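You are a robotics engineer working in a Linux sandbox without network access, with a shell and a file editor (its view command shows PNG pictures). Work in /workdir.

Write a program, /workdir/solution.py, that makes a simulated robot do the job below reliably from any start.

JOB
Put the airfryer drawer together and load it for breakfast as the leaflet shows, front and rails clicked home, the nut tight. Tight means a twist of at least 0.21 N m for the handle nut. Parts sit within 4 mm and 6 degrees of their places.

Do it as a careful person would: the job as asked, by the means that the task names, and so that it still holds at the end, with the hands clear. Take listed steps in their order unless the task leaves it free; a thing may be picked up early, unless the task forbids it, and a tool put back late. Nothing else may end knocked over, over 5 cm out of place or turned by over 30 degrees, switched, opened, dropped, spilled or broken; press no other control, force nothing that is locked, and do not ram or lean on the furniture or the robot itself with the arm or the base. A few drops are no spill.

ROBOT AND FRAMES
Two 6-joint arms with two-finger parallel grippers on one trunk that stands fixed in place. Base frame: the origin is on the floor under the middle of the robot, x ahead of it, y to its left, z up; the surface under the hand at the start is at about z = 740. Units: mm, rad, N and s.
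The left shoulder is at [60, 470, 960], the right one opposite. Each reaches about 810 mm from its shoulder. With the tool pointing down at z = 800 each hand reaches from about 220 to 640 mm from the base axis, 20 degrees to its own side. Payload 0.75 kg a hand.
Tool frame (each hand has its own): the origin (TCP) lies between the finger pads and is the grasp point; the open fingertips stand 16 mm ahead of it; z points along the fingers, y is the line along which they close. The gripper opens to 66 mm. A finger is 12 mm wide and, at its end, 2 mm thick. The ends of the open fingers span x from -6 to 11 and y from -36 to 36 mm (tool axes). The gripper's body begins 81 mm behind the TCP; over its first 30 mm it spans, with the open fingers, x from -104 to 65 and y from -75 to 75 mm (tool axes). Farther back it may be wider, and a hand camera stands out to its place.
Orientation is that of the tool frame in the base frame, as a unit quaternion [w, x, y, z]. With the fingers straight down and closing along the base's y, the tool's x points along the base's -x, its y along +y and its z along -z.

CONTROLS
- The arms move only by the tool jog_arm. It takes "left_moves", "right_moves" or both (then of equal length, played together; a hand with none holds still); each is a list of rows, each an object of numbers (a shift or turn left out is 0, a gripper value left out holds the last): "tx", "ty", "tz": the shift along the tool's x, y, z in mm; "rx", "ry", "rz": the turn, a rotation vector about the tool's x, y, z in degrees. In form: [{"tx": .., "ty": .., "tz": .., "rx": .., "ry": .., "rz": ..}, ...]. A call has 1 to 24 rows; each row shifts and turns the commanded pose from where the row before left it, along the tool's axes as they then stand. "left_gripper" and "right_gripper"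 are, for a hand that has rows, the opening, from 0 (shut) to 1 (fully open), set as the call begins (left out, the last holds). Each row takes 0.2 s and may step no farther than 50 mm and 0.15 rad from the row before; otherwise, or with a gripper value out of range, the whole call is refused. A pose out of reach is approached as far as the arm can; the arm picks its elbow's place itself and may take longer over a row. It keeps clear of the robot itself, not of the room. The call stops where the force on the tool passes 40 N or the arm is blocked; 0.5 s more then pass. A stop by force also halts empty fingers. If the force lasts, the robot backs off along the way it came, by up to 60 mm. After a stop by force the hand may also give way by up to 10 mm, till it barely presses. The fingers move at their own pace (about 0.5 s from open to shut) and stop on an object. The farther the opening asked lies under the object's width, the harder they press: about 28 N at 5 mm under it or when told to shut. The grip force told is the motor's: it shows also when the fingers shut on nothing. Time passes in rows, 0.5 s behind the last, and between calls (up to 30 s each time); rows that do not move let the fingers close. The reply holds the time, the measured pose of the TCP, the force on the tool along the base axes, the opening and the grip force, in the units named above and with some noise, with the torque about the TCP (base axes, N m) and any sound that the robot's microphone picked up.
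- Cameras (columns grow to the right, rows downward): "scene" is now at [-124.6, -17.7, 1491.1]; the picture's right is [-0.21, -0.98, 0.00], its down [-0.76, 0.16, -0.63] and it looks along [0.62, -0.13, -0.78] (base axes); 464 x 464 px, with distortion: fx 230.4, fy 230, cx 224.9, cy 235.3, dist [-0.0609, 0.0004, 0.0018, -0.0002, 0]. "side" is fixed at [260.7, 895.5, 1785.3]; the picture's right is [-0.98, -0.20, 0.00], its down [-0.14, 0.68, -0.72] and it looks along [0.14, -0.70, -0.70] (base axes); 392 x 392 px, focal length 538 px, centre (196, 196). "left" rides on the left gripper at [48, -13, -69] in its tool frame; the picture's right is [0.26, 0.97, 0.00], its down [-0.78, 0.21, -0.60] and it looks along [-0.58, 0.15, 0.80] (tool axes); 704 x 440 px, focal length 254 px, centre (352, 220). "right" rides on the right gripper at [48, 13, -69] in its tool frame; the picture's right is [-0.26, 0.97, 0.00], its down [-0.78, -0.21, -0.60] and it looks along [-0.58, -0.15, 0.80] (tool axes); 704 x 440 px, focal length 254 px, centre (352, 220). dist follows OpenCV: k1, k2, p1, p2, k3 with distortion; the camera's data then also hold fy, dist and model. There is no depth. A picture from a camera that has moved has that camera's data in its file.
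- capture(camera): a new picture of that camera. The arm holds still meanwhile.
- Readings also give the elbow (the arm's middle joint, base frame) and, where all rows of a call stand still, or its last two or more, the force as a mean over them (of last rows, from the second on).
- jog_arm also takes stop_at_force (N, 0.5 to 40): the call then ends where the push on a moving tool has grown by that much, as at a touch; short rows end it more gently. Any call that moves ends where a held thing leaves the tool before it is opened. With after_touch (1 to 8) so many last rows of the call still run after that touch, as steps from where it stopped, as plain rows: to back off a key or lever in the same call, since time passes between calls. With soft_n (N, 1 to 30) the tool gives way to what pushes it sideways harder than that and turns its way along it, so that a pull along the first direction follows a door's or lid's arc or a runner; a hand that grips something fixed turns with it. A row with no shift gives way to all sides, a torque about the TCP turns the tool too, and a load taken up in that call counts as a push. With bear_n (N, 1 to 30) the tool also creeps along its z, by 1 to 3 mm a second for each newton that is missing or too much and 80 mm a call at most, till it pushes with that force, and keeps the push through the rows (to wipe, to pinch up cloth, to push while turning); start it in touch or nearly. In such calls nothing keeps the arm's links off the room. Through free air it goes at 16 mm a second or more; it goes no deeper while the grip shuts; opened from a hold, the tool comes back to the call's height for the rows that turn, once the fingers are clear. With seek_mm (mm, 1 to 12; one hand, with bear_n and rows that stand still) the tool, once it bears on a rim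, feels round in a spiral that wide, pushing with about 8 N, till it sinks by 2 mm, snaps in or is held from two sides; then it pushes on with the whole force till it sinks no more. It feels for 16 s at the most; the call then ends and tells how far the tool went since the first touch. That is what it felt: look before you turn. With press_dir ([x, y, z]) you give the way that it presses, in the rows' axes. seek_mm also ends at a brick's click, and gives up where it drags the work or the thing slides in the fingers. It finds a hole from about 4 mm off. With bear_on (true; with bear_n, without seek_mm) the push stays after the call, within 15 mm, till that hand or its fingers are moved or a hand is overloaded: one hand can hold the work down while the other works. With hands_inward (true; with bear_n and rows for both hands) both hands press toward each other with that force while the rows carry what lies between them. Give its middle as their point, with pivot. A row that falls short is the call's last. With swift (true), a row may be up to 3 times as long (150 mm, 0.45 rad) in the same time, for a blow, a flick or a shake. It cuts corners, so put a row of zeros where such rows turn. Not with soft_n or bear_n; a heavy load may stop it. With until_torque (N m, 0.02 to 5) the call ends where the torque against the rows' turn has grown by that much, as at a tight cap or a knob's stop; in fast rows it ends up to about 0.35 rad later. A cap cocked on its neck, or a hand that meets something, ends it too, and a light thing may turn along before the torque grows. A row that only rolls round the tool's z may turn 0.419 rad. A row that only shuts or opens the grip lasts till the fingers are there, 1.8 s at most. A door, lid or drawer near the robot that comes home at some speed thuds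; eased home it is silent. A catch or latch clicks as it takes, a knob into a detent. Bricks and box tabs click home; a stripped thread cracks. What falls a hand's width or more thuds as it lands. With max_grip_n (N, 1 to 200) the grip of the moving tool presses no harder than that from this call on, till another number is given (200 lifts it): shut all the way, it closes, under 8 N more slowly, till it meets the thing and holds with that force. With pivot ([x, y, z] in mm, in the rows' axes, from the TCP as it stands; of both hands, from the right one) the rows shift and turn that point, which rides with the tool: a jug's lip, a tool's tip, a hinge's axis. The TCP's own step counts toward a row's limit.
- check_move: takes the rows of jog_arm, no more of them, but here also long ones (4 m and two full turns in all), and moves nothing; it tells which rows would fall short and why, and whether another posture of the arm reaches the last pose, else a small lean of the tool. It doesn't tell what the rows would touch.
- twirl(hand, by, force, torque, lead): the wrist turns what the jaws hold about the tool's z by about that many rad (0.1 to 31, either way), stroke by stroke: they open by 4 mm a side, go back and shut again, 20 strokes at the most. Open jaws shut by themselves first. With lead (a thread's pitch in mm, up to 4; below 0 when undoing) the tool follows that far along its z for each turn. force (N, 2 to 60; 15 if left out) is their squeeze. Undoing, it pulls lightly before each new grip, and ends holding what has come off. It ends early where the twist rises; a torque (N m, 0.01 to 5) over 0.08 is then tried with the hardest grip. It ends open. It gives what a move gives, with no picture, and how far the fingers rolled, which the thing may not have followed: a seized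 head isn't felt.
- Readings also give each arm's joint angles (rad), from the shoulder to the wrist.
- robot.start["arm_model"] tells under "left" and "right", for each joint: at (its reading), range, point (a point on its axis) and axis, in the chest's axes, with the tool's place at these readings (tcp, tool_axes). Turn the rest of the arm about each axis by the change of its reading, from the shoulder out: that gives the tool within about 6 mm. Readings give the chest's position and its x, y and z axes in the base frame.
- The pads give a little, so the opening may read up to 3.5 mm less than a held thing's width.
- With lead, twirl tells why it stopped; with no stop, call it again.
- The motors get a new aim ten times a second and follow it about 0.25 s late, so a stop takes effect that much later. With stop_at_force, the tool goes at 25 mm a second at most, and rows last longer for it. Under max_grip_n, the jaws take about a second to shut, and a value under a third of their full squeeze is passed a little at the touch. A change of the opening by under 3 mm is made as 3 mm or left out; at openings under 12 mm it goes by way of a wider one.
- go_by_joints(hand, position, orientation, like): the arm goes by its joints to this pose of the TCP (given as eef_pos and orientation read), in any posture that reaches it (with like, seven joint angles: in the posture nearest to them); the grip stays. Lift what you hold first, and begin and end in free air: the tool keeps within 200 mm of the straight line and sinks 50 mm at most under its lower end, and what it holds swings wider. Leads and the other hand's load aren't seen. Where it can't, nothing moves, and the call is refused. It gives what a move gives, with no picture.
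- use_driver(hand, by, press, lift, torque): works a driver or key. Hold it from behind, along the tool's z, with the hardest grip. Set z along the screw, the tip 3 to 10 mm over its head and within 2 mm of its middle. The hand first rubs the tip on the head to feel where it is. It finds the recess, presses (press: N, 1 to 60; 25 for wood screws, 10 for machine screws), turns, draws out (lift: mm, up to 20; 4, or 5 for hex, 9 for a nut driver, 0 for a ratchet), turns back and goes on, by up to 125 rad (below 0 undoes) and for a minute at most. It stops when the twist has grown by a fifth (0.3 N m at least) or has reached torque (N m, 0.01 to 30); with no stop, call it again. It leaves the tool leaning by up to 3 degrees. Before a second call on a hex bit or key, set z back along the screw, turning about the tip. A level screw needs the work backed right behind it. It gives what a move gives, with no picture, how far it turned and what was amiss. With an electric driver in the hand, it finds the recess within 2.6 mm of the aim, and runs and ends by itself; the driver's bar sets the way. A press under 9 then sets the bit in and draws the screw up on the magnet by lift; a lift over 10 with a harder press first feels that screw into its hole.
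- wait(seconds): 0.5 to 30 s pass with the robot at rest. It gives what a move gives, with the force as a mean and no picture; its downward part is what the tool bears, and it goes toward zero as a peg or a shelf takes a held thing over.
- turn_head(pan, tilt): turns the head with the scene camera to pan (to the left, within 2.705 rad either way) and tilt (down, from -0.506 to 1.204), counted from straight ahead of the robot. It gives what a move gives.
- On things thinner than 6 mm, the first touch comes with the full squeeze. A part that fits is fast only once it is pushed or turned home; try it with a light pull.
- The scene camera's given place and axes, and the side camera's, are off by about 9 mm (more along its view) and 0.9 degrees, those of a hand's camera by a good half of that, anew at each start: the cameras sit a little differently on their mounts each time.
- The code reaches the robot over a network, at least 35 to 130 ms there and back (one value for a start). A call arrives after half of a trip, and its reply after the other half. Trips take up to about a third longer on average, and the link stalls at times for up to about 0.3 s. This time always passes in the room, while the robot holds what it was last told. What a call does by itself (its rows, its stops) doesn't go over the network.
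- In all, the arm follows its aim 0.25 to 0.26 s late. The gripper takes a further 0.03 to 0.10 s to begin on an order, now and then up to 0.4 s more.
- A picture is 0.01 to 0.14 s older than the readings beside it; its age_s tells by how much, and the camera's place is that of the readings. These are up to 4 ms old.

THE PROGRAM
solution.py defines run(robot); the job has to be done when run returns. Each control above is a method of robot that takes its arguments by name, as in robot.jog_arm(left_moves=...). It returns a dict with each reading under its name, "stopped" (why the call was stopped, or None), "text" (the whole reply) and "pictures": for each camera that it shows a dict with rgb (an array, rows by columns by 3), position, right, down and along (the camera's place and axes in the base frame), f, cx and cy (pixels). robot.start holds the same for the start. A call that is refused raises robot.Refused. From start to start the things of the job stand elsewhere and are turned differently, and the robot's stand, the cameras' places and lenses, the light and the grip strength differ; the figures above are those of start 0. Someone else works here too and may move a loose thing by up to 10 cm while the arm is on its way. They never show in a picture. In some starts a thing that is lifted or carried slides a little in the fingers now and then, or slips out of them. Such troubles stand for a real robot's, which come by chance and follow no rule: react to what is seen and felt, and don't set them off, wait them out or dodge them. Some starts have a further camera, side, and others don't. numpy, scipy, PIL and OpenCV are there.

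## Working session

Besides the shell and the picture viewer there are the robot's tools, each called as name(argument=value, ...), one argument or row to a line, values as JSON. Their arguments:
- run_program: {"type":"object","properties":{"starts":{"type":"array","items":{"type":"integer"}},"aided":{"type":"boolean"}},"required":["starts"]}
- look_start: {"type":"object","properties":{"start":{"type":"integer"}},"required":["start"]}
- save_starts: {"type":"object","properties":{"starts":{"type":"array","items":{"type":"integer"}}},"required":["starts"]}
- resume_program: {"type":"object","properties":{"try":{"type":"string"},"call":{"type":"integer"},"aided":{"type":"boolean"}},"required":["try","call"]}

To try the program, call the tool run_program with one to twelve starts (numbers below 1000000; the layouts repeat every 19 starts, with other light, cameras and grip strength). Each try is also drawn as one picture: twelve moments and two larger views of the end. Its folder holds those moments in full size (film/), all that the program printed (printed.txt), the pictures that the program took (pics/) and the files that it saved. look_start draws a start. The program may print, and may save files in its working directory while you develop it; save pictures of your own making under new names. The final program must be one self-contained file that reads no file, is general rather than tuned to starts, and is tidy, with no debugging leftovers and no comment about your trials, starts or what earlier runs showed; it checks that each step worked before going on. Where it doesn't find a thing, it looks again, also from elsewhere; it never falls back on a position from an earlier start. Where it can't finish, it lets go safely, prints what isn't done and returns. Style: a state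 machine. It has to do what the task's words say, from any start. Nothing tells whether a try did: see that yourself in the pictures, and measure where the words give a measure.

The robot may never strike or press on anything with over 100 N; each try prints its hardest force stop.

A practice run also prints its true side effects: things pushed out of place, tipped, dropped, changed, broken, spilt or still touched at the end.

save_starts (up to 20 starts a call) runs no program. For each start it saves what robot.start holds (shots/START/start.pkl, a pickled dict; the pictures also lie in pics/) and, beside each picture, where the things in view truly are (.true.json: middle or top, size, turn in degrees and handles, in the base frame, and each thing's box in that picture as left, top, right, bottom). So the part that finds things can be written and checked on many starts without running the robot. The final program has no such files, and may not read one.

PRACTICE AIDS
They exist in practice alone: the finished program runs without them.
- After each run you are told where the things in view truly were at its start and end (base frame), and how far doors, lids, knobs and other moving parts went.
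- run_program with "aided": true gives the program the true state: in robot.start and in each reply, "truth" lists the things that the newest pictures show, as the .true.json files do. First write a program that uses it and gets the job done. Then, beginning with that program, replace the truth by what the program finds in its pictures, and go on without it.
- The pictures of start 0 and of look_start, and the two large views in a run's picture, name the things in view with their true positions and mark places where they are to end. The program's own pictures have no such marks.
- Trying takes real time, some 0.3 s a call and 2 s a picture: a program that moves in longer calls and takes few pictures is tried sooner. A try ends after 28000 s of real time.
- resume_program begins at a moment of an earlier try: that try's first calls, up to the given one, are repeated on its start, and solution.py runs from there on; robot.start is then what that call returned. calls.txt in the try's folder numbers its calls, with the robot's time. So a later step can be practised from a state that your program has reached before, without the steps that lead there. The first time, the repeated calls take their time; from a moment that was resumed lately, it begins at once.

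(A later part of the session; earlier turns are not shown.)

run_program(
  starts=[1024,1025,1026,1027,1028,1029,1030,1031,1032,1033,1034,1035],
  aided=false,
)

```text
start 1024: the program ran to its end; ended at 1996 s after 1252 calls; force stops 0; side effects: none; picture: runs/076_start1024/film.png
truly, at the start (base frame, mm): fryer pan middle [596.0, -104.0, 789.0], turned 0.0 degrees; drawer handle middle [309.0, -408.0, 754.0], turned 78.0 degrees; crisper plate middle [624.0, 154.0, 769.0], turned -97.0 degrees; teal egg mould middle [431.0, 60.0, 768.0], turned 56.0 degrees; orange egg mould middle [343.0, 130.0, 768.0], turned -17.0 degrees; orange egg mould middle [405.0, 205.0, 768.0], turned -90.0 degrees; teal egg mould middle [449.0, 297.0, 768.0], turned 129.0 degrees; sausage spit middle [486.0, -404.0, 763.0], turned -90.0 degrees; sausage spit middle [486.0, -444.0, 763.0], turned -90.0 degrees; sausage spit middle [486.0, -484.0, 763.0], turned -90.0 degrees; sausage spit middle [486.0, -524.0, 763.0], turned -90.0 degrees; drawer front middle [550.0, -304.0, 790.0], turned -90.0 degrees; handle nut middle [358.0, -280.0, 755.0], turned -90.0 degrees; notched rail middle [415.0, -100.0, 761.0], turned -90.0 degrees; notched rail middle [363.0, -100.0, 761.0], turned -90.0 degrees; white kitchen board middle [490.0, -120.0, 755.0], turned -90.0 degrees
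truly, at the end (base frame, mm): fryer pan middle [426.0, -14.0, 789.0], turned -79.0 degrees; drawer handle middle [456.0, -167.0, 812.0], turned -79.0 degrees; crisper plate middle [425.0, -3.0, 777.0], turned -79.0 degrees; teal egg mould middle [452.0, 47.0, 772.0], turned 25.0 degrees; orange egg mould middle [382.0, 34.0, 772.0], turned -81.0 degrees; orange egg mould middle [469.0, -41.0, 772.0], turned -162.0 degrees; teal egg mould middle [398.0, -54.0, 772.0], turned 154.0 degrees; sausage spit middle [408.0, 57.0, 832.0], turned -79.0 degrees; sausage spit middle [424.0, -23.0, 832.0], turned -79.0 degrees; sausage spit middle [417.0, 17.0, 832.0], turned -79.0 degrees; sausage spit middle [432.0, -61.0, 832.0], turned -80.0 degrees; drawer front middle [446.0, -121.0, 800.0], turned -79.0 degrees; handle nut middle [449.0, -133.0, 829.0], turned -117.0 degrees; notched rail middle [501.0, 12.0, 827.0], turned -79.0 degrees; notched rail middle [347.0, -17.0, 827.0], turned -79.0 degrees
push_home: the rail did not click home
The drawer is put together and loaded.

start 1025: the program ran to its end; ended at 1913 s after 1026 calls; force stops 0; side effects: none; picture: runs/076_start1025/film.png
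truly, at the start (base frame, mm): fryer pan middle [530.0, 48.0, 789.0], turned -175.0 degrees; drawer handle middle [379.0, -145.0, 757.0], turned 75.0 degrees; crisper plate middle [532.0, 285.0, 773.0], turned 74.0 degrees; teal egg mould middle [322.0, 217.0, 768.0], turned -106.0 degrees; orange egg mould middle [278.0, 443.0, 768.0], turned -2.0 degrees; orange egg mould middle [429.0, 484.0, 765.0], turned -144.0 degrees; teal egg mould middle [349.0, 426.0, 768.0], turned -89.0 degrees; sausage spit middle [440.0, -263.0, 763.0], turned -89.0 degrees; sausage spit middle [441.0, -303.0, 763.0], turned -89.0 degrees; sausage spit middle [441.0, -343.0, 763.0], turned -89.0 degrees; sausage spit middle [442.0, -383.0, 763.0], turned -89.0 degrees; drawer front middle [503.0, -161.0, 790.0], turned -89.0 degrees; handle nut middle [310.0, -140.0, 755.0], turned -89.0 degrees; notched rail middle [365.0, 41.0, 761.0], turned -89.0 degrees; notched rail middle [313.0, 40.0, 761.0], turned -89.0 degrees; white kitchen board middle [440.0, 22.0, 755.0], turned -89.0 degrees
truly, at the end (base frame, mm): fryer pan middle [381.0, 14.0, 789.0], turned -177.0 degrees; drawer handle middle [226.0, 6.0, 812.0], turned -179.0 degrees; crisper plate middle [394.0, 15.0, 777.0], turned 3.0 degrees; teal egg mould middle [441.0, -19.0, 772.0], turned -174.0 degrees; orange egg mould middle [437.0, 53.0, 772.0], turned -137.0 degrees; orange egg mould middle [351.0, -24.0, 772.0], turned -144.0 degrees; teal egg mould middle [347.0, 48.0, 772.0], turned -117.0 degrees; sausage spit middle [453.0, 24.0, 832.0], turned -177.0 degrees; sausage spit middle [404.0, 19.0, 842.0], turned -177.0 degrees; sausage spit middle [441.0, -342.0, 763.0], turned -89.0 degrees; sausage spit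 middle [442.0, -382.0, 763.0], turned -89.0 degrees; drawer front middle [272.0, 8.0, 800.0], turned -177.0 degrees; handle nut middle [260.0, 8.0, 829.0], turned 92.0 degrees; notched rail middle [389.0, 93.0, 827.0], turned 3.0 degrees; notched rail middle [397.0, -64.0, 827.0], turned -177.0 degrees
fetch: the handle is no longer before the fingers
fit_in: the right hand was stopped on its way: stopped in row 24 (right hand): the held thing left the tool; the commanded pose is now the measured one
recover: the spit has left the fingers
Not done: spit, spit, spit

start 1026: the program ran to its end; ended at 1757 s after 1103 calls; force stops 0; side effects: none; picture: runs/076_start1026/film.png
truly, at the start (base frame, mm): fryer pan middle [495.0, -111.0, 789.0], turned -90.0 degrees; drawer handle middle [365.0, -280.0, 757.0], turned -90.0 degrees; crisper plate middle [535.0, 117.0, 773.0], turned -19.0 degrees; teal egg mould middle [280.0, 211.0, 768.0], turned -127.0 degrees; orange egg mould middle [352.0, 76.0, 768.0], turned -170.0 degrees; orange egg mould middle [360.0, 167.0, 768.0], turned 88.0 degrees; teal egg mould middle [411.0, 311.0, 768.0], turned 70.0 degrees; sausage spit middle [436.0, -405.0, 763.0], turned -90.0 degrees; sausage spit middle [436.0, -445.0, 763.0], turned -90.0 degrees; sausage spit middle [436.0, -485.0, 763.0], turned -90.0 degrees; sausage spit middle [436.0, -525.0, 763.0], turned -90.0 degrees; drawer front middle [500.0, -304.0, 790.0], turned -90.0 degrees; handle nut middle [308.0, -280.0, 755.0], turned -90.0 degrees; notched rail middle [365.0, -100.0, 761.0], turned -90.0 degrees; notched rail middle [322.0, -116.0, 753.0], turned 82.0 degrees; white kitchen board middle [440.0, -120.0, 755.0],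 turned -90.0 degrees
truly, at the end (base frame, mm): fryer pan middle [407.0, -54.0, 789.0], turned -43.0 degrees; drawer handle middle [521.0, -161.0, 812.0], turned -45.0 degrees; crisper plate middle [399.0, -47.0, 777.0], turned -43.0 degrees; teal egg mould middle [390.0, 10.0, 772.0], turned -134.0 degrees; orange egg mould middle [342.0, -43.0, 772.0], turned -121.0 degrees; orange egg mould middle [456.0, -51.0, 772.0], turned 29.0 degrees; teal egg mould middle [408.0, -104.0, 772.0], turned 135.0 degrees; sausage spit middle [409.0, -63.0, 832.0], turned -43.0 degrees; sausage spit middle [351.0, -9.0, 832.0], turned -43.0 degrees; sausage spit middle [380.0, -36.0, 832.0], turned -43.0 degrees; sausage spit middle [439.0, -90.0, 832.0], turned -43.0 degrees; drawer front middle [487.0, -129.0, 800.0], turned -43.0 degrees; handle nut middle [496.0, -137.0, 829.0], turned 163.0 degrees; notched rail middle [345.0, -104.0, 827.0], turned -43.0 degrees; notched rail middle [451.0, 11.0, 827.0], turned 138.0 degrees; orange t-shirt middle [634.0, 554.0, 775.0], its own corners (two of the hem, then the upper outer ends) [[694.0, 578.0, 741.0], [643.0, 531.0, 741.0], [528.0, 565.0, 741.0], [610.0, 593.0, 741.0]], the middle of its top edge [618.0, 575.0, 817.0], 17% lying open
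The drawer is put together and loaded.

start 1027: the program ran to its end; ended at 1758 s after 1056 calls; force stops 0; side effects: none; picture: runs/076_start1027/film.png
truly, at the start (base frame, mm): fryer pan middle [545.0, -61.0, 789.0], turned -90.0 degrees; drawer handle middle [415.0, -230.0, 757.0], turned -90.0 degrees; crisper plate middle [559.0, 236.0, 773.0], turned 88.0 degrees; teal egg mould middle [330.0, 223.0, 768.0], turned 18.0 degrees; orange egg mould middle [330.0, 355.0, 768.0], turned 148.0 degrees; orange egg mould middle [406.0, 274.0, 768.0], turned -96.0 degrees; teal egg mould middle [504.0, 490.0, 760.0], turned 124.0 degrees; sausage spit middle [486.0, -355.0, 763.0], turned -90.0 degrees; sausage spit middle [486.0, -395.0, 763.0], turned -90.0 degrees; sausage spit middle [486.0, -435.0, 763.0], turned -90.0 degrees; sausage spit middle [486.0, -475.0, 763.0], turned -90.0 degrees; drawer front middle [550.0, -254.0, 790.0], turned -90.0 degrees; handle nut middle [371.0, -212.0, 755.0], turned -100.0 degrees; notched rail middle [415.0, -50.0, 761.0], turned -90.0 degrees; notched rail middle [363.0, -50.0, 761.0], turned -90.0 degrees; white kitchen board middle [490.0, -70.0, 755.0], turned -90.0 degrees
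truly, at the end (base frame, mm): fryer pan middle [428.0, -27.0, 789.0], turned -64.0 degrees; drawer handle middle [496.0, -169.0, 812.0], turned -68.0 degrees; crisper plate middle [423.0, -17.0, 777.0], turned 116.0 degrees; teal egg mould middle [436.0, 40.0, 772.0], turned -32.0 degrees; orange egg mould middle [475.0, -41.0, 772.0], turned 31.0 degrees; orange egg mould middle [371.0, 8.0, 772.0], turned -114.0 degrees; teal egg mould middle [410.0, -73.0, 772.0], turned 105.0 degrees; sausage spit middle [428.0, -37.0, 832.0], turned -64.0 degrees; sausage spit middle [446.0, -72.0, 832.0], turned -64.0 degrees; sausage spit middle [409.0, -1.0, 832.0], turned -64.0 degrees; sausage spit middle [391.0, 35.0, 832.0], turned -64.0 degrees; drawer front middle [476.0, -126.0, 800.0], turned -64.0 degrees; handle nut middle [482.0, -136.0, 829.0], turned -95.0 degrees; notched rail middle [493.0, 18.0, 827.0], turned -64.0 degrees; notched rail middle [352.0, -52.0, 827.0], turned -64.0 degrees
The drawer is put together and loaded.

start 1028: the program ran to its end; ended at 1902 s after 1181 calls; force stops 0; side effects: none; picture: runs/076_start1028/film.png
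truly, at the start (base frame, mm): fryer pan middle [588.0, -123.0, 789.0], turned 131.0 degrees; drawer handle middle [416.0, -290.0, 757.0], turned -88.0 degrees; crisper plate middle [599.0, 175.0, 769.0], turned 176.0 degrees; teal egg mould middle [322.0, 49.0, 768.0], turned -21.0 degrees; orange egg mould middle [321.0, 221.0, 768.0], turned -70.0 degrees; orange egg mould middle [475.0, 300.0, 768.0], turned -176.0 degrees; teal egg mould middle [479.0, 380.0, 760.0], turned 146.0 degrees; sausage spit middle [491.0, -413.0, 763.0], turned -88.0 degrees; sausage spit middle [493.0, -453.0, 763.0], turned -88.0 degrees; sausage spit middle [494.0, -493.0, 763.0], turned -88.0 degrees; sausage spit middle [495.0, -533.0, 763.0], turned -88.0 degrees; drawer front middle [552.0, -310.0, 790.0], turned -88.0 degrees; handle nut middle [343.0, -303.0, 755.0], turned 43.0 degrees; notched rail middle [411.0, -110.0, 761.0], turned -88.0 degrees; notched rail middle [359.0, -112.0, 761.0], turned -88.0 degrees; white kitchen board middle [486.0, -128.0, 755.0], turned -88.0 degrees
truly, at the end (base frame, mm): fryer pan middle [428.0, -52.0, 789.0], turned -68.0 degrees; drawer handle middle [485.0, -198.0, 812.0], turned -71.0 degrees; crisper plate middle [424.0, -42.0, 777.0], turned 111.0 degrees; teal egg mould middle [441.0, 13.0, 772.0], turned -2.0 degrees; orange egg mould middle [474.0, -71.0, 772.0], turned -176.0 degrees; orange egg mould middle [375.0, -13.0, 772.0], turned 116.0 degrees; teal egg mould middle [407.0, -97.0, 772.0], turned 167.0 degrees; sausage spit middle [443.0, -98.0, 832.0], turned -69.0 degrees; sausage spit middle [428.0, -61.0, 832.0], turned -69.0 degrees; sausage spit middle [399.0, 14.0, 832.0], turned -68.0 degrees; sausage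 spit middle [412.0, -24.0, 832.0], turned -69.0 degrees; drawer front middle [469.0, -154.0, 800.0], turned -68.0 degrees; handle nut middle [473.0, -165.0, 829.0], turned 85.0 degrees; notched rail middle [497.0, -13.0, 827.0], turned -68.0 degrees; notched rail middle [351.0, -70.0, 827.0], turned -68.0 degrees
The drawer is put together and loaded.

start 1029: the program ran to its end; ended at 2025 s after 1276 calls; force stops 0; side effects: none; picture: runs/076_start1029/film.png
truly, at the start (base frame, mm): fryer pan middle [623.0, -133.0, 789.0], turned 96.0 degrees; drawer handle middle [315.0, -375.0, 755.0], turned 106.0 degrees; crisper plate middle [589.0, 145.0, 773.0], turned 146.0 degrees; teal egg mould middle [360.0, 281.0, 768.0], turned 158.0 degrees; orange egg mould middle [327.0, 155.0, 768.0], turned 35.0 degrees; orange egg mould middle [409.0, 185.0, 768.0], turned 164.0 degrees; teal egg mould middle [482.0, 335.0, 768.0], turned -140.0 degrees; sausage spit middle [486.0, -398.0, 763.0], turned -90.0 degrees; sausage spit middle [486.0, -438.0, 763.0], turned -90.0 degrees; sausage spit middle [486.0, -478.0, 763.0], turned -90.0 degrees; sausage spit middle [486.0, -518.0, 763.0], turned -90.0 degrees; drawer front middle [550.0, -297.0, 790.0], turned -90.0 degrees; handle nut middle [357.0, -273.0, 755.0], turned -90.0 degrees; notched rail middle [414.0, -93.0, 761.0], turned -90.0 degrees; notched rail middle [355.0, -78.0, 753.0], turned -100.0 degrees; white kitchen board middle [489.0, -113.0, 755.0], turned -90.0 degrees
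truly, at the end (base frame, mm): fryer pan middle [425.0, -50.0, 789.0], turned -77.0 degrees; drawer handle middle [459.0, -203.0, 812.0], turned -81.0 degrees; crisper plate middle [423.0, -39.0, 777.0], turned 103.0 degrees; teal egg mould middle [448.0, 13.0, 772.0], turned 77.0 degrees; orange egg mould middle [468.0, -75.0, 772.0], turned -68.0 degrees; orange egg mould middle [378.0, -3.0, 772.0], turned -77.0 degrees; teal egg mould middle [398.0, -91.0, 772.0], turned -130.0 degrees; sausage spit middle [405.0, 19.0, 832.0], turned -77.0 degrees; sausage spit middle [414.0, -20.0, 832.0], turned -77.0 degrees; sausage spit middle [423.0, -59.0, 832.0], turned -77.0 degrees; sausage spit middle [432.0, -99.0, 832.0], turned -77.0 degrees; drawer front middle [450.0, -157.0, 800.0], turned -77.0 degrees; handle nut middle [453.0, -169.0, 829.0], turned -58.0 degrees; notched rail middle [499.0, -22.0, 827.0], turned 103.0 degrees; notched rail middle [346.0, -57.0, 827.0], turned -77.0 degrees
insert: the orange mould does not come into line with its seat
insert: the orange mould does not come into line with its seat
insert: the orange mould does not come into line with its seat
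The drawer is put together and loaded.

start 1030: the program ran to its end; ended at 1798 s after 1081 calls; force stops 0; side effects: none; picture: runs/076_start1030/film.png
truly, at the start (base frame, mm): fryer pan middle [495.0, -111.0, 789.0], turned -90.0 degrees; drawer handle middle [365.0, -280.0, 757.0], turned -90.0 degrees; crisper plate middle [545.0, 127.0, 773.0], turned -69.0 degrees; teal egg mould middle [277.0, 242.0, 768.0], turned 124.0 degrees; orange egg mould middle [298.0, 123.0, 768.0], turned -108.0 degrees; orange egg mould middle [355.0, 205.0, 768.0], turned -90.0 degrees; teal egg mould middle [472.0, 381.0, 760.0], turned -95.0 degrees; sausage spit middle [436.0, -404.0, 763.0], turned -90.0 degrees; sausage spit middle [436.0, -444.0, 763.0], turned -90.0 degrees; sausage spit middle [436.0, -484.0, 763.0], turned -90.0 degrees; sausage spit middle [436.0, -524.0, 763.0], turned -90.0 degrees; drawer front middle [500.0, -304.0, 790.0], turned -90.0 degrees; handle nut middle [308.0, -280.0, 755.0], turned -90.0 degrees; notched rail middle [365.0, -100.0, 761.0], turned -90.0 degrees; notched rail middle [313.0, -100.0, 761.0], turned -90.0 degrees; white kitchen board middle [440.0, -120.0, 755.0], turned -90.0 degrees
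truly, at the end (base frame, mm): fryer pan middle [405.0, -44.0, 789.0], turned -61.0 degrees; drawer handle middle [480.0, -181.0, 812.0], turned -65.0 degrees; crisper plate middle [399.0, -34.0, 777.0], turned -61.0 degrees; teal egg mould middle [409.0, 23.0, 772.0], turned 76.0 degrees; orange egg mould middle [346.0, -12.0, 772.0], turned -125.0 degrees; orange egg mould middle [453.0, -56.0, 772.0], turned 178.0 degrees; teal egg mould middle [390.0, -90.0, 772.0], turned -64.0 degrees; sausage spit middle [386.0, -17.0, 832.0], turned -61.0 degrees; sausage spit middle [367.0, 18.0, 832.0], turned -61.0 degrees; sausage spit middle [426.0, -88.0, 832.0], turned -61.0 degrees; sausage spit middle [405.0, -53.0, 832.0], turned -61.0 degrees; drawer front middle [459.0, -139.0, 800.0], turned -61.0 degrees; handle nut middle [464.0, -150.0, 829.0], turned -53.0 degrees; notched rail middle [331.0, -72.0, 827.0], turned -61.0 degrees; notched rail middle [468.0, 5.0, 827.0], turned -61.0 degrees; orange t-shirt middle [634.0, 554.0, 775.0], its own corners (two of the hem, then the upper outer ends) [[693.0, 579.0, 741.0], [643.0, 532.0, 741.0], [528.0, 565.0, 741.0], [609.0, 593.0, 741.0]], the middle of its top edge [618.0, 575.0, 817.0], 17% lying open
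The drawer is put together and loaded.

start 1031: the program ran to its end; ended at 1735 s after 1059 calls; force stops 0; side effects: none; picture: runs/076_start1031/film.png
truly, at the start (base frame, mm): fryer pan middle [538.0, -15.0, 789.0], turned 178.0 degrees; drawer handle middle [437.0, -258.0, 757.0], turned -4.0 degrees; crisper plate middle [570.0, 361.0, 769.0], turned -29.0 degrees; teal egg mould middle [466.0, 156.0, 768.0], turned -66.0 degrees; orange egg mould middle [325.0, 323.0, 768.0], turned 121.0 degrees; orange egg mould middle [401.0, 306.0, 768.0], turned -91.0 degrees; teal egg mould middle [402.0, 386.0, 768.0], turned -91.0 degrees; sausage spit middle [476.0, -304.0, 763.0], turned -91.0 degrees; sausage spit middle [475.0, -344.0, 763.0], turned -91.0 degrees; sausage spit middle [475.0, -384.0, 763.0], turned -91.0 degrees; sausage spit middle [474.0, -424.0, 763.0], turned -91.0 degrees; drawer front middle [541.0, -204.0, 790.0], turned -91.0 degrees; handle nut middle [330.0, -175.0, 755.0], turned 89.0 degrees; notched rail middle [408.0, 1.0, 761.0], turned -91.0 degrees; notched rail middle [343.0, 5.0, 753.0], turned -90.0 degrees; white kitchen board middle [482.0, -20.0, 755.0], turned -91.0 degrees
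truly, at the end (base frame, mm): fryer pan middle [411.0, -36.0, 789.0], turned -166.0 degrees; drawer handle middle [259.0, -72.0, 812.0], turned -169.0 degrees; crisper plate middle [423.0, -33.0, 777.0], turned -166.0 degrees; teal egg mould middle [475.0, -57.0, 772.0], turned -126.0 degrees; orange egg mould middle [458.0, 13.0, 772.0], turned 30.0 degrees; orange egg mould middle [387.0, -79.0, 772.0], turned -73.0 degrees; teal egg mould middle [370.0, -9.0, 772.0], turned -123.0 degrees; sausage spit middle [364.0, -42.0, 832.0], turned -166.0 degrees; sausage spit middle [441.0, -24.0, 832.0], turned -166.0 degrees; sausage spit middle [402.0, -33.0, 832.0], turned -167.0 degrees; sausage spit middle [480.0, -14.0, 832.0], turned -166.0 degrees; drawer front middle [305.0, -62.0, 800.0], turned -166.0 degrees; handle nut middle [293.0, -64.0, 829.0], turned 11.0 degrees; notched rail middle [404.0, 43.0, 827.0], turned 14.0 degrees; notched rail middle [441.0, -109.0, 827.0], turned -166.0 degrees
The drawer is put together and loaded.

start 1032: the program ran to its end; ended at 2105 s after 1266 calls; force stops 0; side effects: none; picture: runs/076_start1032/film.png
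truly, at the start (base frame, mm): fryer pan middle [558.0, -153.0, 789.0], turned -86.0 degrees; drawer handle middle [404.0, -287.0, 757.0], turned -89.0 degrees; crisper plate middle [584.0, 121.0, 773.0], turned 152.0 degrees; teal egg mould middle [393.0, 85.0, 768.0], turned -9.0 degrees; orange egg mould middle [326.0, 31.0, 768.0], turned -97.0 degrees; orange egg mould middle [459.0, 333.0, 766.0], turned -20.0 degrees; teal egg mould middle [520.0, 368.0, 760.0], turned -153.0 degrees; sausage spit middle [477.0, -410.0, 763.0], turned -89.0 degrees; sausage spit middle [478.0, -450.0, 763.0], turned -89.0 degrees; sausage spit middle [478.0, -490.0, 763.0], turned -89.0 degrees; sausage spit middle [479.0, -530.0, 763.0], turned -89.0 degrees; drawer front middle [539.0, -309.0, 790.0], turned -89.0 degrees; handle nut middle [355.0, -296.0, 755.0], turned 78.0 degrees; notched rail middle [401.0, -107.0, 761.0], turned -89.0 degrees; notched rail middle [349.0, -108.0, 761.0], turned -89.0 degrees; white kitchen board middle [476.0, -126.0, 755.0], turned -89.0 degrees
truly, at the end (base frame, mm): fryer pan middle [420.0, -27.0, 789.0], turned -55.0 degrees; drawer handle middle [511.0, -154.0, 812.0], turned -54.0 degrees; crisper plate middle [413.0, -17.0, 777.0], turned 125.0 degrees; teal egg mould middle [416.0, 40.0, 772.0], turned 7.0 degrees; orange egg mould middle [468.0, -33.0, 772.0], turned -73.0 degrees; orange egg mould middle [357.0, -1.0, 772.0], turned -168.0 degrees; teal egg mould middle [410.0, -75.0, 772.0], turned -133.0 degrees; sausage spit middle [421.0, -36.0, 832.0], turned -55.0 degrees; sausage spit middle [398.0, -3.0, 832.0], turned -55.0 degrees; sausage spit middle [375.0, 31.0, 832.0], turned -55.0 degrees; sausage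 spit middle [444.0, -68.0, 832.0], turned -55.0 degrees; drawer front middle [483.0, -116.0, 800.0], turned -55.0 degrees; handle nut middle [490.0, -126.0, 829.0], turned -45.0 degrees; notched rail middle [477.0, 28.0, 827.0], turned 125.0 degrees; notched rail middle [349.0, -63.0, 827.0], turned -55.0 degrees
survey: 'float' object is not subscriptable
The drawer is put together and loaded.

start 1033: the program ran to its end; ended at 2215 s after 1271 calls; force stops 0; side effects: none; picture: runs/076_start1033/film.png
truly, at the start (base frame, mm): fryer pan middle [590.0, -210.0, 789.0], turned -163.0 degrees; drawer handle middle [415.0, -330.0, 757.0], turned -90.0 degrees; crisper plate middle [623.0, 112.0, 769.0], turned -105.0 degrees; teal egg mould middle [386.0, 294.0, 765.0], turned -38.0 degrees; orange egg mould middle [315.0, 60.0, 766.0], turned 121.0 degrees; orange egg mould middle [485.0, 294.0, 765.0], turned -70.0 degrees; teal egg mould middle [407.0, 151.0, 768.0], turned -33.0 degrees; sausage spit middle [486.0, -455.0, 763.0], turned -90.0 degrees; sausage spit middle [486.0, -495.0, 763.0], turned -90.0 degrees; sausage spit middle [486.0, -535.0, 763.0], turned -90.0 degrees; sausage spit middle [486.0, -575.0, 763.0], turned -90.0 degrees; drawer front middle [550.0, -354.0, 790.0], turned -90.0 degrees; handle nut middle [358.0, -330.0, 755.0], turned -90.0 degrees; notched rail middle [403.0, -139.0, 753.0], turned 87.0 degrees; notched rail middle [363.0, -150.0, 761.0], turned -90.0 degrees; white kitchen board middle [490.0, -170.0, 755.0], turned -90.0 degrees
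truly, at the end (base frame, mm): fryer pan middle [437.0, -42.0, 789.0], turned -19.0 degrees; drawer handle middle [584.0, -93.0, 812.0], turned -21.0 degrees; crisper plate middle [426.0, -38.0, 777.0], turned 161.0 degrees; teal egg mould middle [457.0, -87.0, 772.0], turned -137.0 degrees; orange egg mould middle [372.0, -58.0, 772.0], turned 136.0 degrees; orange egg mould middle [480.0, -19.0, 772.0], turned 168.0 degrees; teal egg mould middle [395.0, 10.0, 772.0], turned -25.0 degrees; sausage spit middle [367.0, -23.0, 832.0], turned -19.0 degrees; sausage spit middle [442.0, -49.0, 832.0], turned -19.0 degrees; sausage spit middle [405.0, -36.0, 832.0], turned -19.0 degrees; sausage spit middle [481.0, -61.0, 832.0], turned -19.0 degrees; drawer front middle [540.0, -77.0, 800.0], turned -19.0 degrees; handle nut middle [552.0, -81.0, 829.0], turned 7.0 degrees; notched rail middle [400.0, -112.0, 827.0], turned 161.0 degrees; notched rail middle [451.0, 36.0, 827.0], turned -19.0 degrees
fetch: the front is no longer before the fingers
decide: there is no way to put the plate in
The drawer is put together and loaded.

start 1034: the program ran to its end; ended at 1879 s after 1112 calls; force stops 0; side effects: none; picture: runs/076_start1034/film.png
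truly, at the start (base frame, mm): fryer pan middle [610.0, 56.0, 789.0], turned -102.0 degrees; drawer handle middle [351.0, -220.0, 757.0], turned 176.0 degrees; crisper plate middle [572.0, 382.0, 773.0], turned 82.0 degrees; teal egg mould middle [327.0, 328.0, 768.0], turned 30.0 degrees; orange egg mould middle [365.0, 179.0, 768.0], turned 87.0 degrees; orange egg mould middle [405.0, 341.0, 768.0], turned -91.0 degrees; teal egg mould middle [428.0, 534.0, 760.0], turned -120.0 degrees; sausage spit middle [474.0, -270.0, 763.0], turned -91.0 degrees; sausage spit middle [473.0, -310.0, 763.0], turned -91.0 degrees; sausage spit middle [472.0, -350.0, 763.0], turned -91.0 degrees; sausage spit middle [472.0, -390.0, 763.0], turned -91.0 degrees; drawer front middle [540.0, -170.0, 790.0], turned -91.0 degrees; handle nut middle [349.0, -143.0, 755.0], turned -91.0 degrees; notched rail middle [409.0, 36.0, 761.0], turned -91.0 degrees; notched rail middle [357.0, 37.0, 761.0], turned -91.0 degrees; white kitchen board middle [484.0, 15.0, 755.0], turned -91.0 degrees
truly, at the end (base frame, mm): fryer pan middle [420.0, -16.0, 789.0], turned 177.0 degrees; drawer handle middle [264.0, -7.0, 812.0], turned 175.0 degrees; crisper plate middle [433.0, -17.0, 777.0], turned -3.0 degrees; teal egg mould middle [475.0, -56.0, 772.0], turned 149.0 degrees; orange egg mould middle [480.0, 16.0, 772.0], turned 45.0 degrees; orange egg mould middle [386.0, -51.0, 772.0], turned 85.0 degrees; teal egg mould middle [390.0, 21.0, 772.0], turned 163.0 degrees; sausage spit middle [491.0, -16.0, 832.0], turned 177.0 degrees; sausage spit middle [452.0, -13.0, 832.0], turned 177.0 degrees; sausage spit middle [413.0, -10.0, 832.0], turned 177.0 degrees; sausage spit middle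 [373.0, -8.0, 832.0], turned 177.0 degrees; drawer front middle [311.0, -10.0, 800.0], turned 177.0 degrees; handle nut middle [299.0, -9.0, 829.0], turned 152.0 degrees; notched rail middle [436.0, 62.0, 827.0], turned -3.0 degrees; notched rail middle [427.0, -95.0, 827.0], turned 177.0 degrees
The drawer is put together and loaded.

start 1035: the program ran to its end; ended at 2130 s after 1318 calls; force stops 1, the hardest at 40 N; side effects: none; picture: runs/076_start1035/film.png
truly, at the start (base frame, mm): fryer pan middle [615.0, -111.0, 789.0], turned 108.0 degrees; drawer handle middle [348.0, -358.0, 757.0], turned -1.0 degrees; crisper plate middle [638.0, 199.0, 769.0], turned -99.0 degrees; teal egg mould middle [441.0, 40.0, 768.0], turned 4.0 degrees; orange egg mould middle [332.0, 278.0, 768.0], turned 92.0 degrees; orange egg mould middle [503.0, 308.0, 768.0], turned 113.0 degrees; teal egg mould middle [431.0, 299.0, 768.0], turned 75.0 degrees; sausage spit middle [486.0, -404.0, 763.0], turned -90.0 degrees; sausage spit middle [486.0, -444.0, 763.0], turned -90.0 degrees; sausage spit middle [486.0, -484.0, 763.0], turned -90.0 degrees; sausage spit middle [486.0, -524.0, 763.0], turned -90.0 degrees; drawer front middle [550.0, -304.0, 790.0], turned -90.0 degrees; handle nut middle [358.0, -280.0, 755.0], turned -90.0 degrees; notched rail middle [415.0, -100.0, 761.0], turned -90.0 degrees; notched rail middle [365.0, -82.0, 753.0], turned 76.0 degrees; white kitchen board middle [490.0, -120.0, 755.0], turned -90.0 degrees
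truly, at the end (base frame, mm): fryer pan middle [433.0, -38.0, 789.0], turned -85.0 degrees; drawer handle middle [447.0, -193.0, 812.0], turned -85.0 degrees; crisper plate middle [432.0, -25.0, 777.0], turned -85.0 degrees; teal egg mould middle [464.0, 23.0, 772.0], turned -70.0 degrees; orange egg mould middle [392.0, 17.0, 772.0], turned 83.0 degrees; orange egg mould middle [472.0, -67.0, 772.0], turned -14.0 degrees; teal egg mould middle [400.0, -73.0, 772.0], turned 66.0 degrees; sausage spit middle [423.0, 34.0, 832.0], turned -85.0 degrees; sausage spit middle [432.0, -86.0, 832.0], turned -85.0 degrees; sausage spit middle [430.0, -46.0, 832.0], turned -85.0 degrees; sausage spit middle [427.0, -6.0, 832.0], turned -85.0 degrees; drawer front middle [442.0, -147.0, 800.0], turned -85.0 degrees; handle nut middle [443.0, -159.0, 829.0], turned -60.0 degrees; notched rail middle [510.0, -19.0, 827.0], turned -85.0 degrees; notched rail middle [353.0, -33.0, 827.0], turned 95.0 degrees
insert: the rail does not come into line with its seat
The drawer is put together and loaded.
```

```bash
cd /workdir/dev; cat ends.py | head -60; ls /workdir/runs/076_start1025 /workdir/runs/076_start1032; cat /workdir/runs/076_start1025/printed.txt | tail -20
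```

```text
"""ends.py run : true end offsets by part, and the program's own"""
from lib import *
np.set_printoptions(precision=1)
def offsets(truth):
    pan=[t for t in truth if t['name']=='fryer pan'][0];items=[]
    P=pose(np.array(pan['centre'])-[0,0,41],rz(pan['yaw']*DEG))@pose((-11.5,0,0))
    for t in truth:
        if t['name'] in PLACES:
            c=apply(inv(P),t['centre']);p=min(PLACES[t['name']],key=lambda p:np.linalg.norm(c-p[:3]))
            items.append((t['name'].split()[-1],p,c,0 if p[3] is None else wrap(t['yaw']-pan['yaw'],p[3] or 360)))
    fixed=[i for i in items if i[0] in('front','rail','nut') and np.linalg.norm(i[2]-i[1][:3])<5]
    A=np.array([i[1][:2] for i in fixed]+[(11.5,0)],float);B=np.array([i[2][:2] for i in fixed]+[(11.5,0)])
    a,b=A-A.mean(0),B-B.mean(0);th=np.sum(a[:,0]*b[:,1]-a[:,1]*b[:,0])/max(np.sum(a*a),1);Rz=rz(-th)[:2,:2]
    return [(n,np.r_[Rz@(c[:2]-B.mean(0))+A.mean(0)-p[:2],c[2]-p[2]],y-th/DEG) for n,p,c,y in items]
if __name__=='__main__':
  for d in sorted(glob.glob(f'/workdir/runs/{sys.argv[1]}*/log.pk')):
    tag=d.split('/')[-2];L=load(tag);tr=L[-1][3].get('truth')
    if not tr or L[-1][0]<900: continue
    O=offsets(tr);w=thaw(open(folder(tag)+'/state_end.pk','rb').read(),Replay.__new__(Replay).__class__(tag)).world
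    g=lambda n:[o for o in O if o[0]==n]
    own=lambda p:(inv(p.seat.goal)@p.T)[:2,3]
    print(tag[-3:],'plate',*[f'{o[1][:2]}y{o[2]:.0f}' for o in g('plate')],'own',own(w.plate),'moulds',np.mean([o[1][:2] for o in g('mould')],0),f"max {max(np.linalg.norm(o[1]) for o in g('mould')):.1f}",'own',np.mean([own(m) for m in w.moulds],0),
      'handle',*[f'{np.linalg.norm(o[1]):.1f}y{o[2]:.1f}' for o in g('handle')],f'own {yaw_of(w.handle.local)/DEG:.1f}','spit y',np.array([o[1][1] for o in g('spit')]),'own',np.array([own(s)[1] for s in w.spits]).mean().round(1))
/workdir/runs/076_start1025:
calls.txt
film
film.png
pics
printed.txt
solution.py

/workdir/runs/076_start1032:
calls.txt
film
film.png
pics
printed.txt
solution.py
fetch: the handle is no longer before the fingers
fit_in: the right hand was stopped on its way: stopped in row 24 (right hand): the held thing left the tool; the commanded pose is now the measured one
recover: the spit has left the fingers
Not done: spit, spit, spit
```

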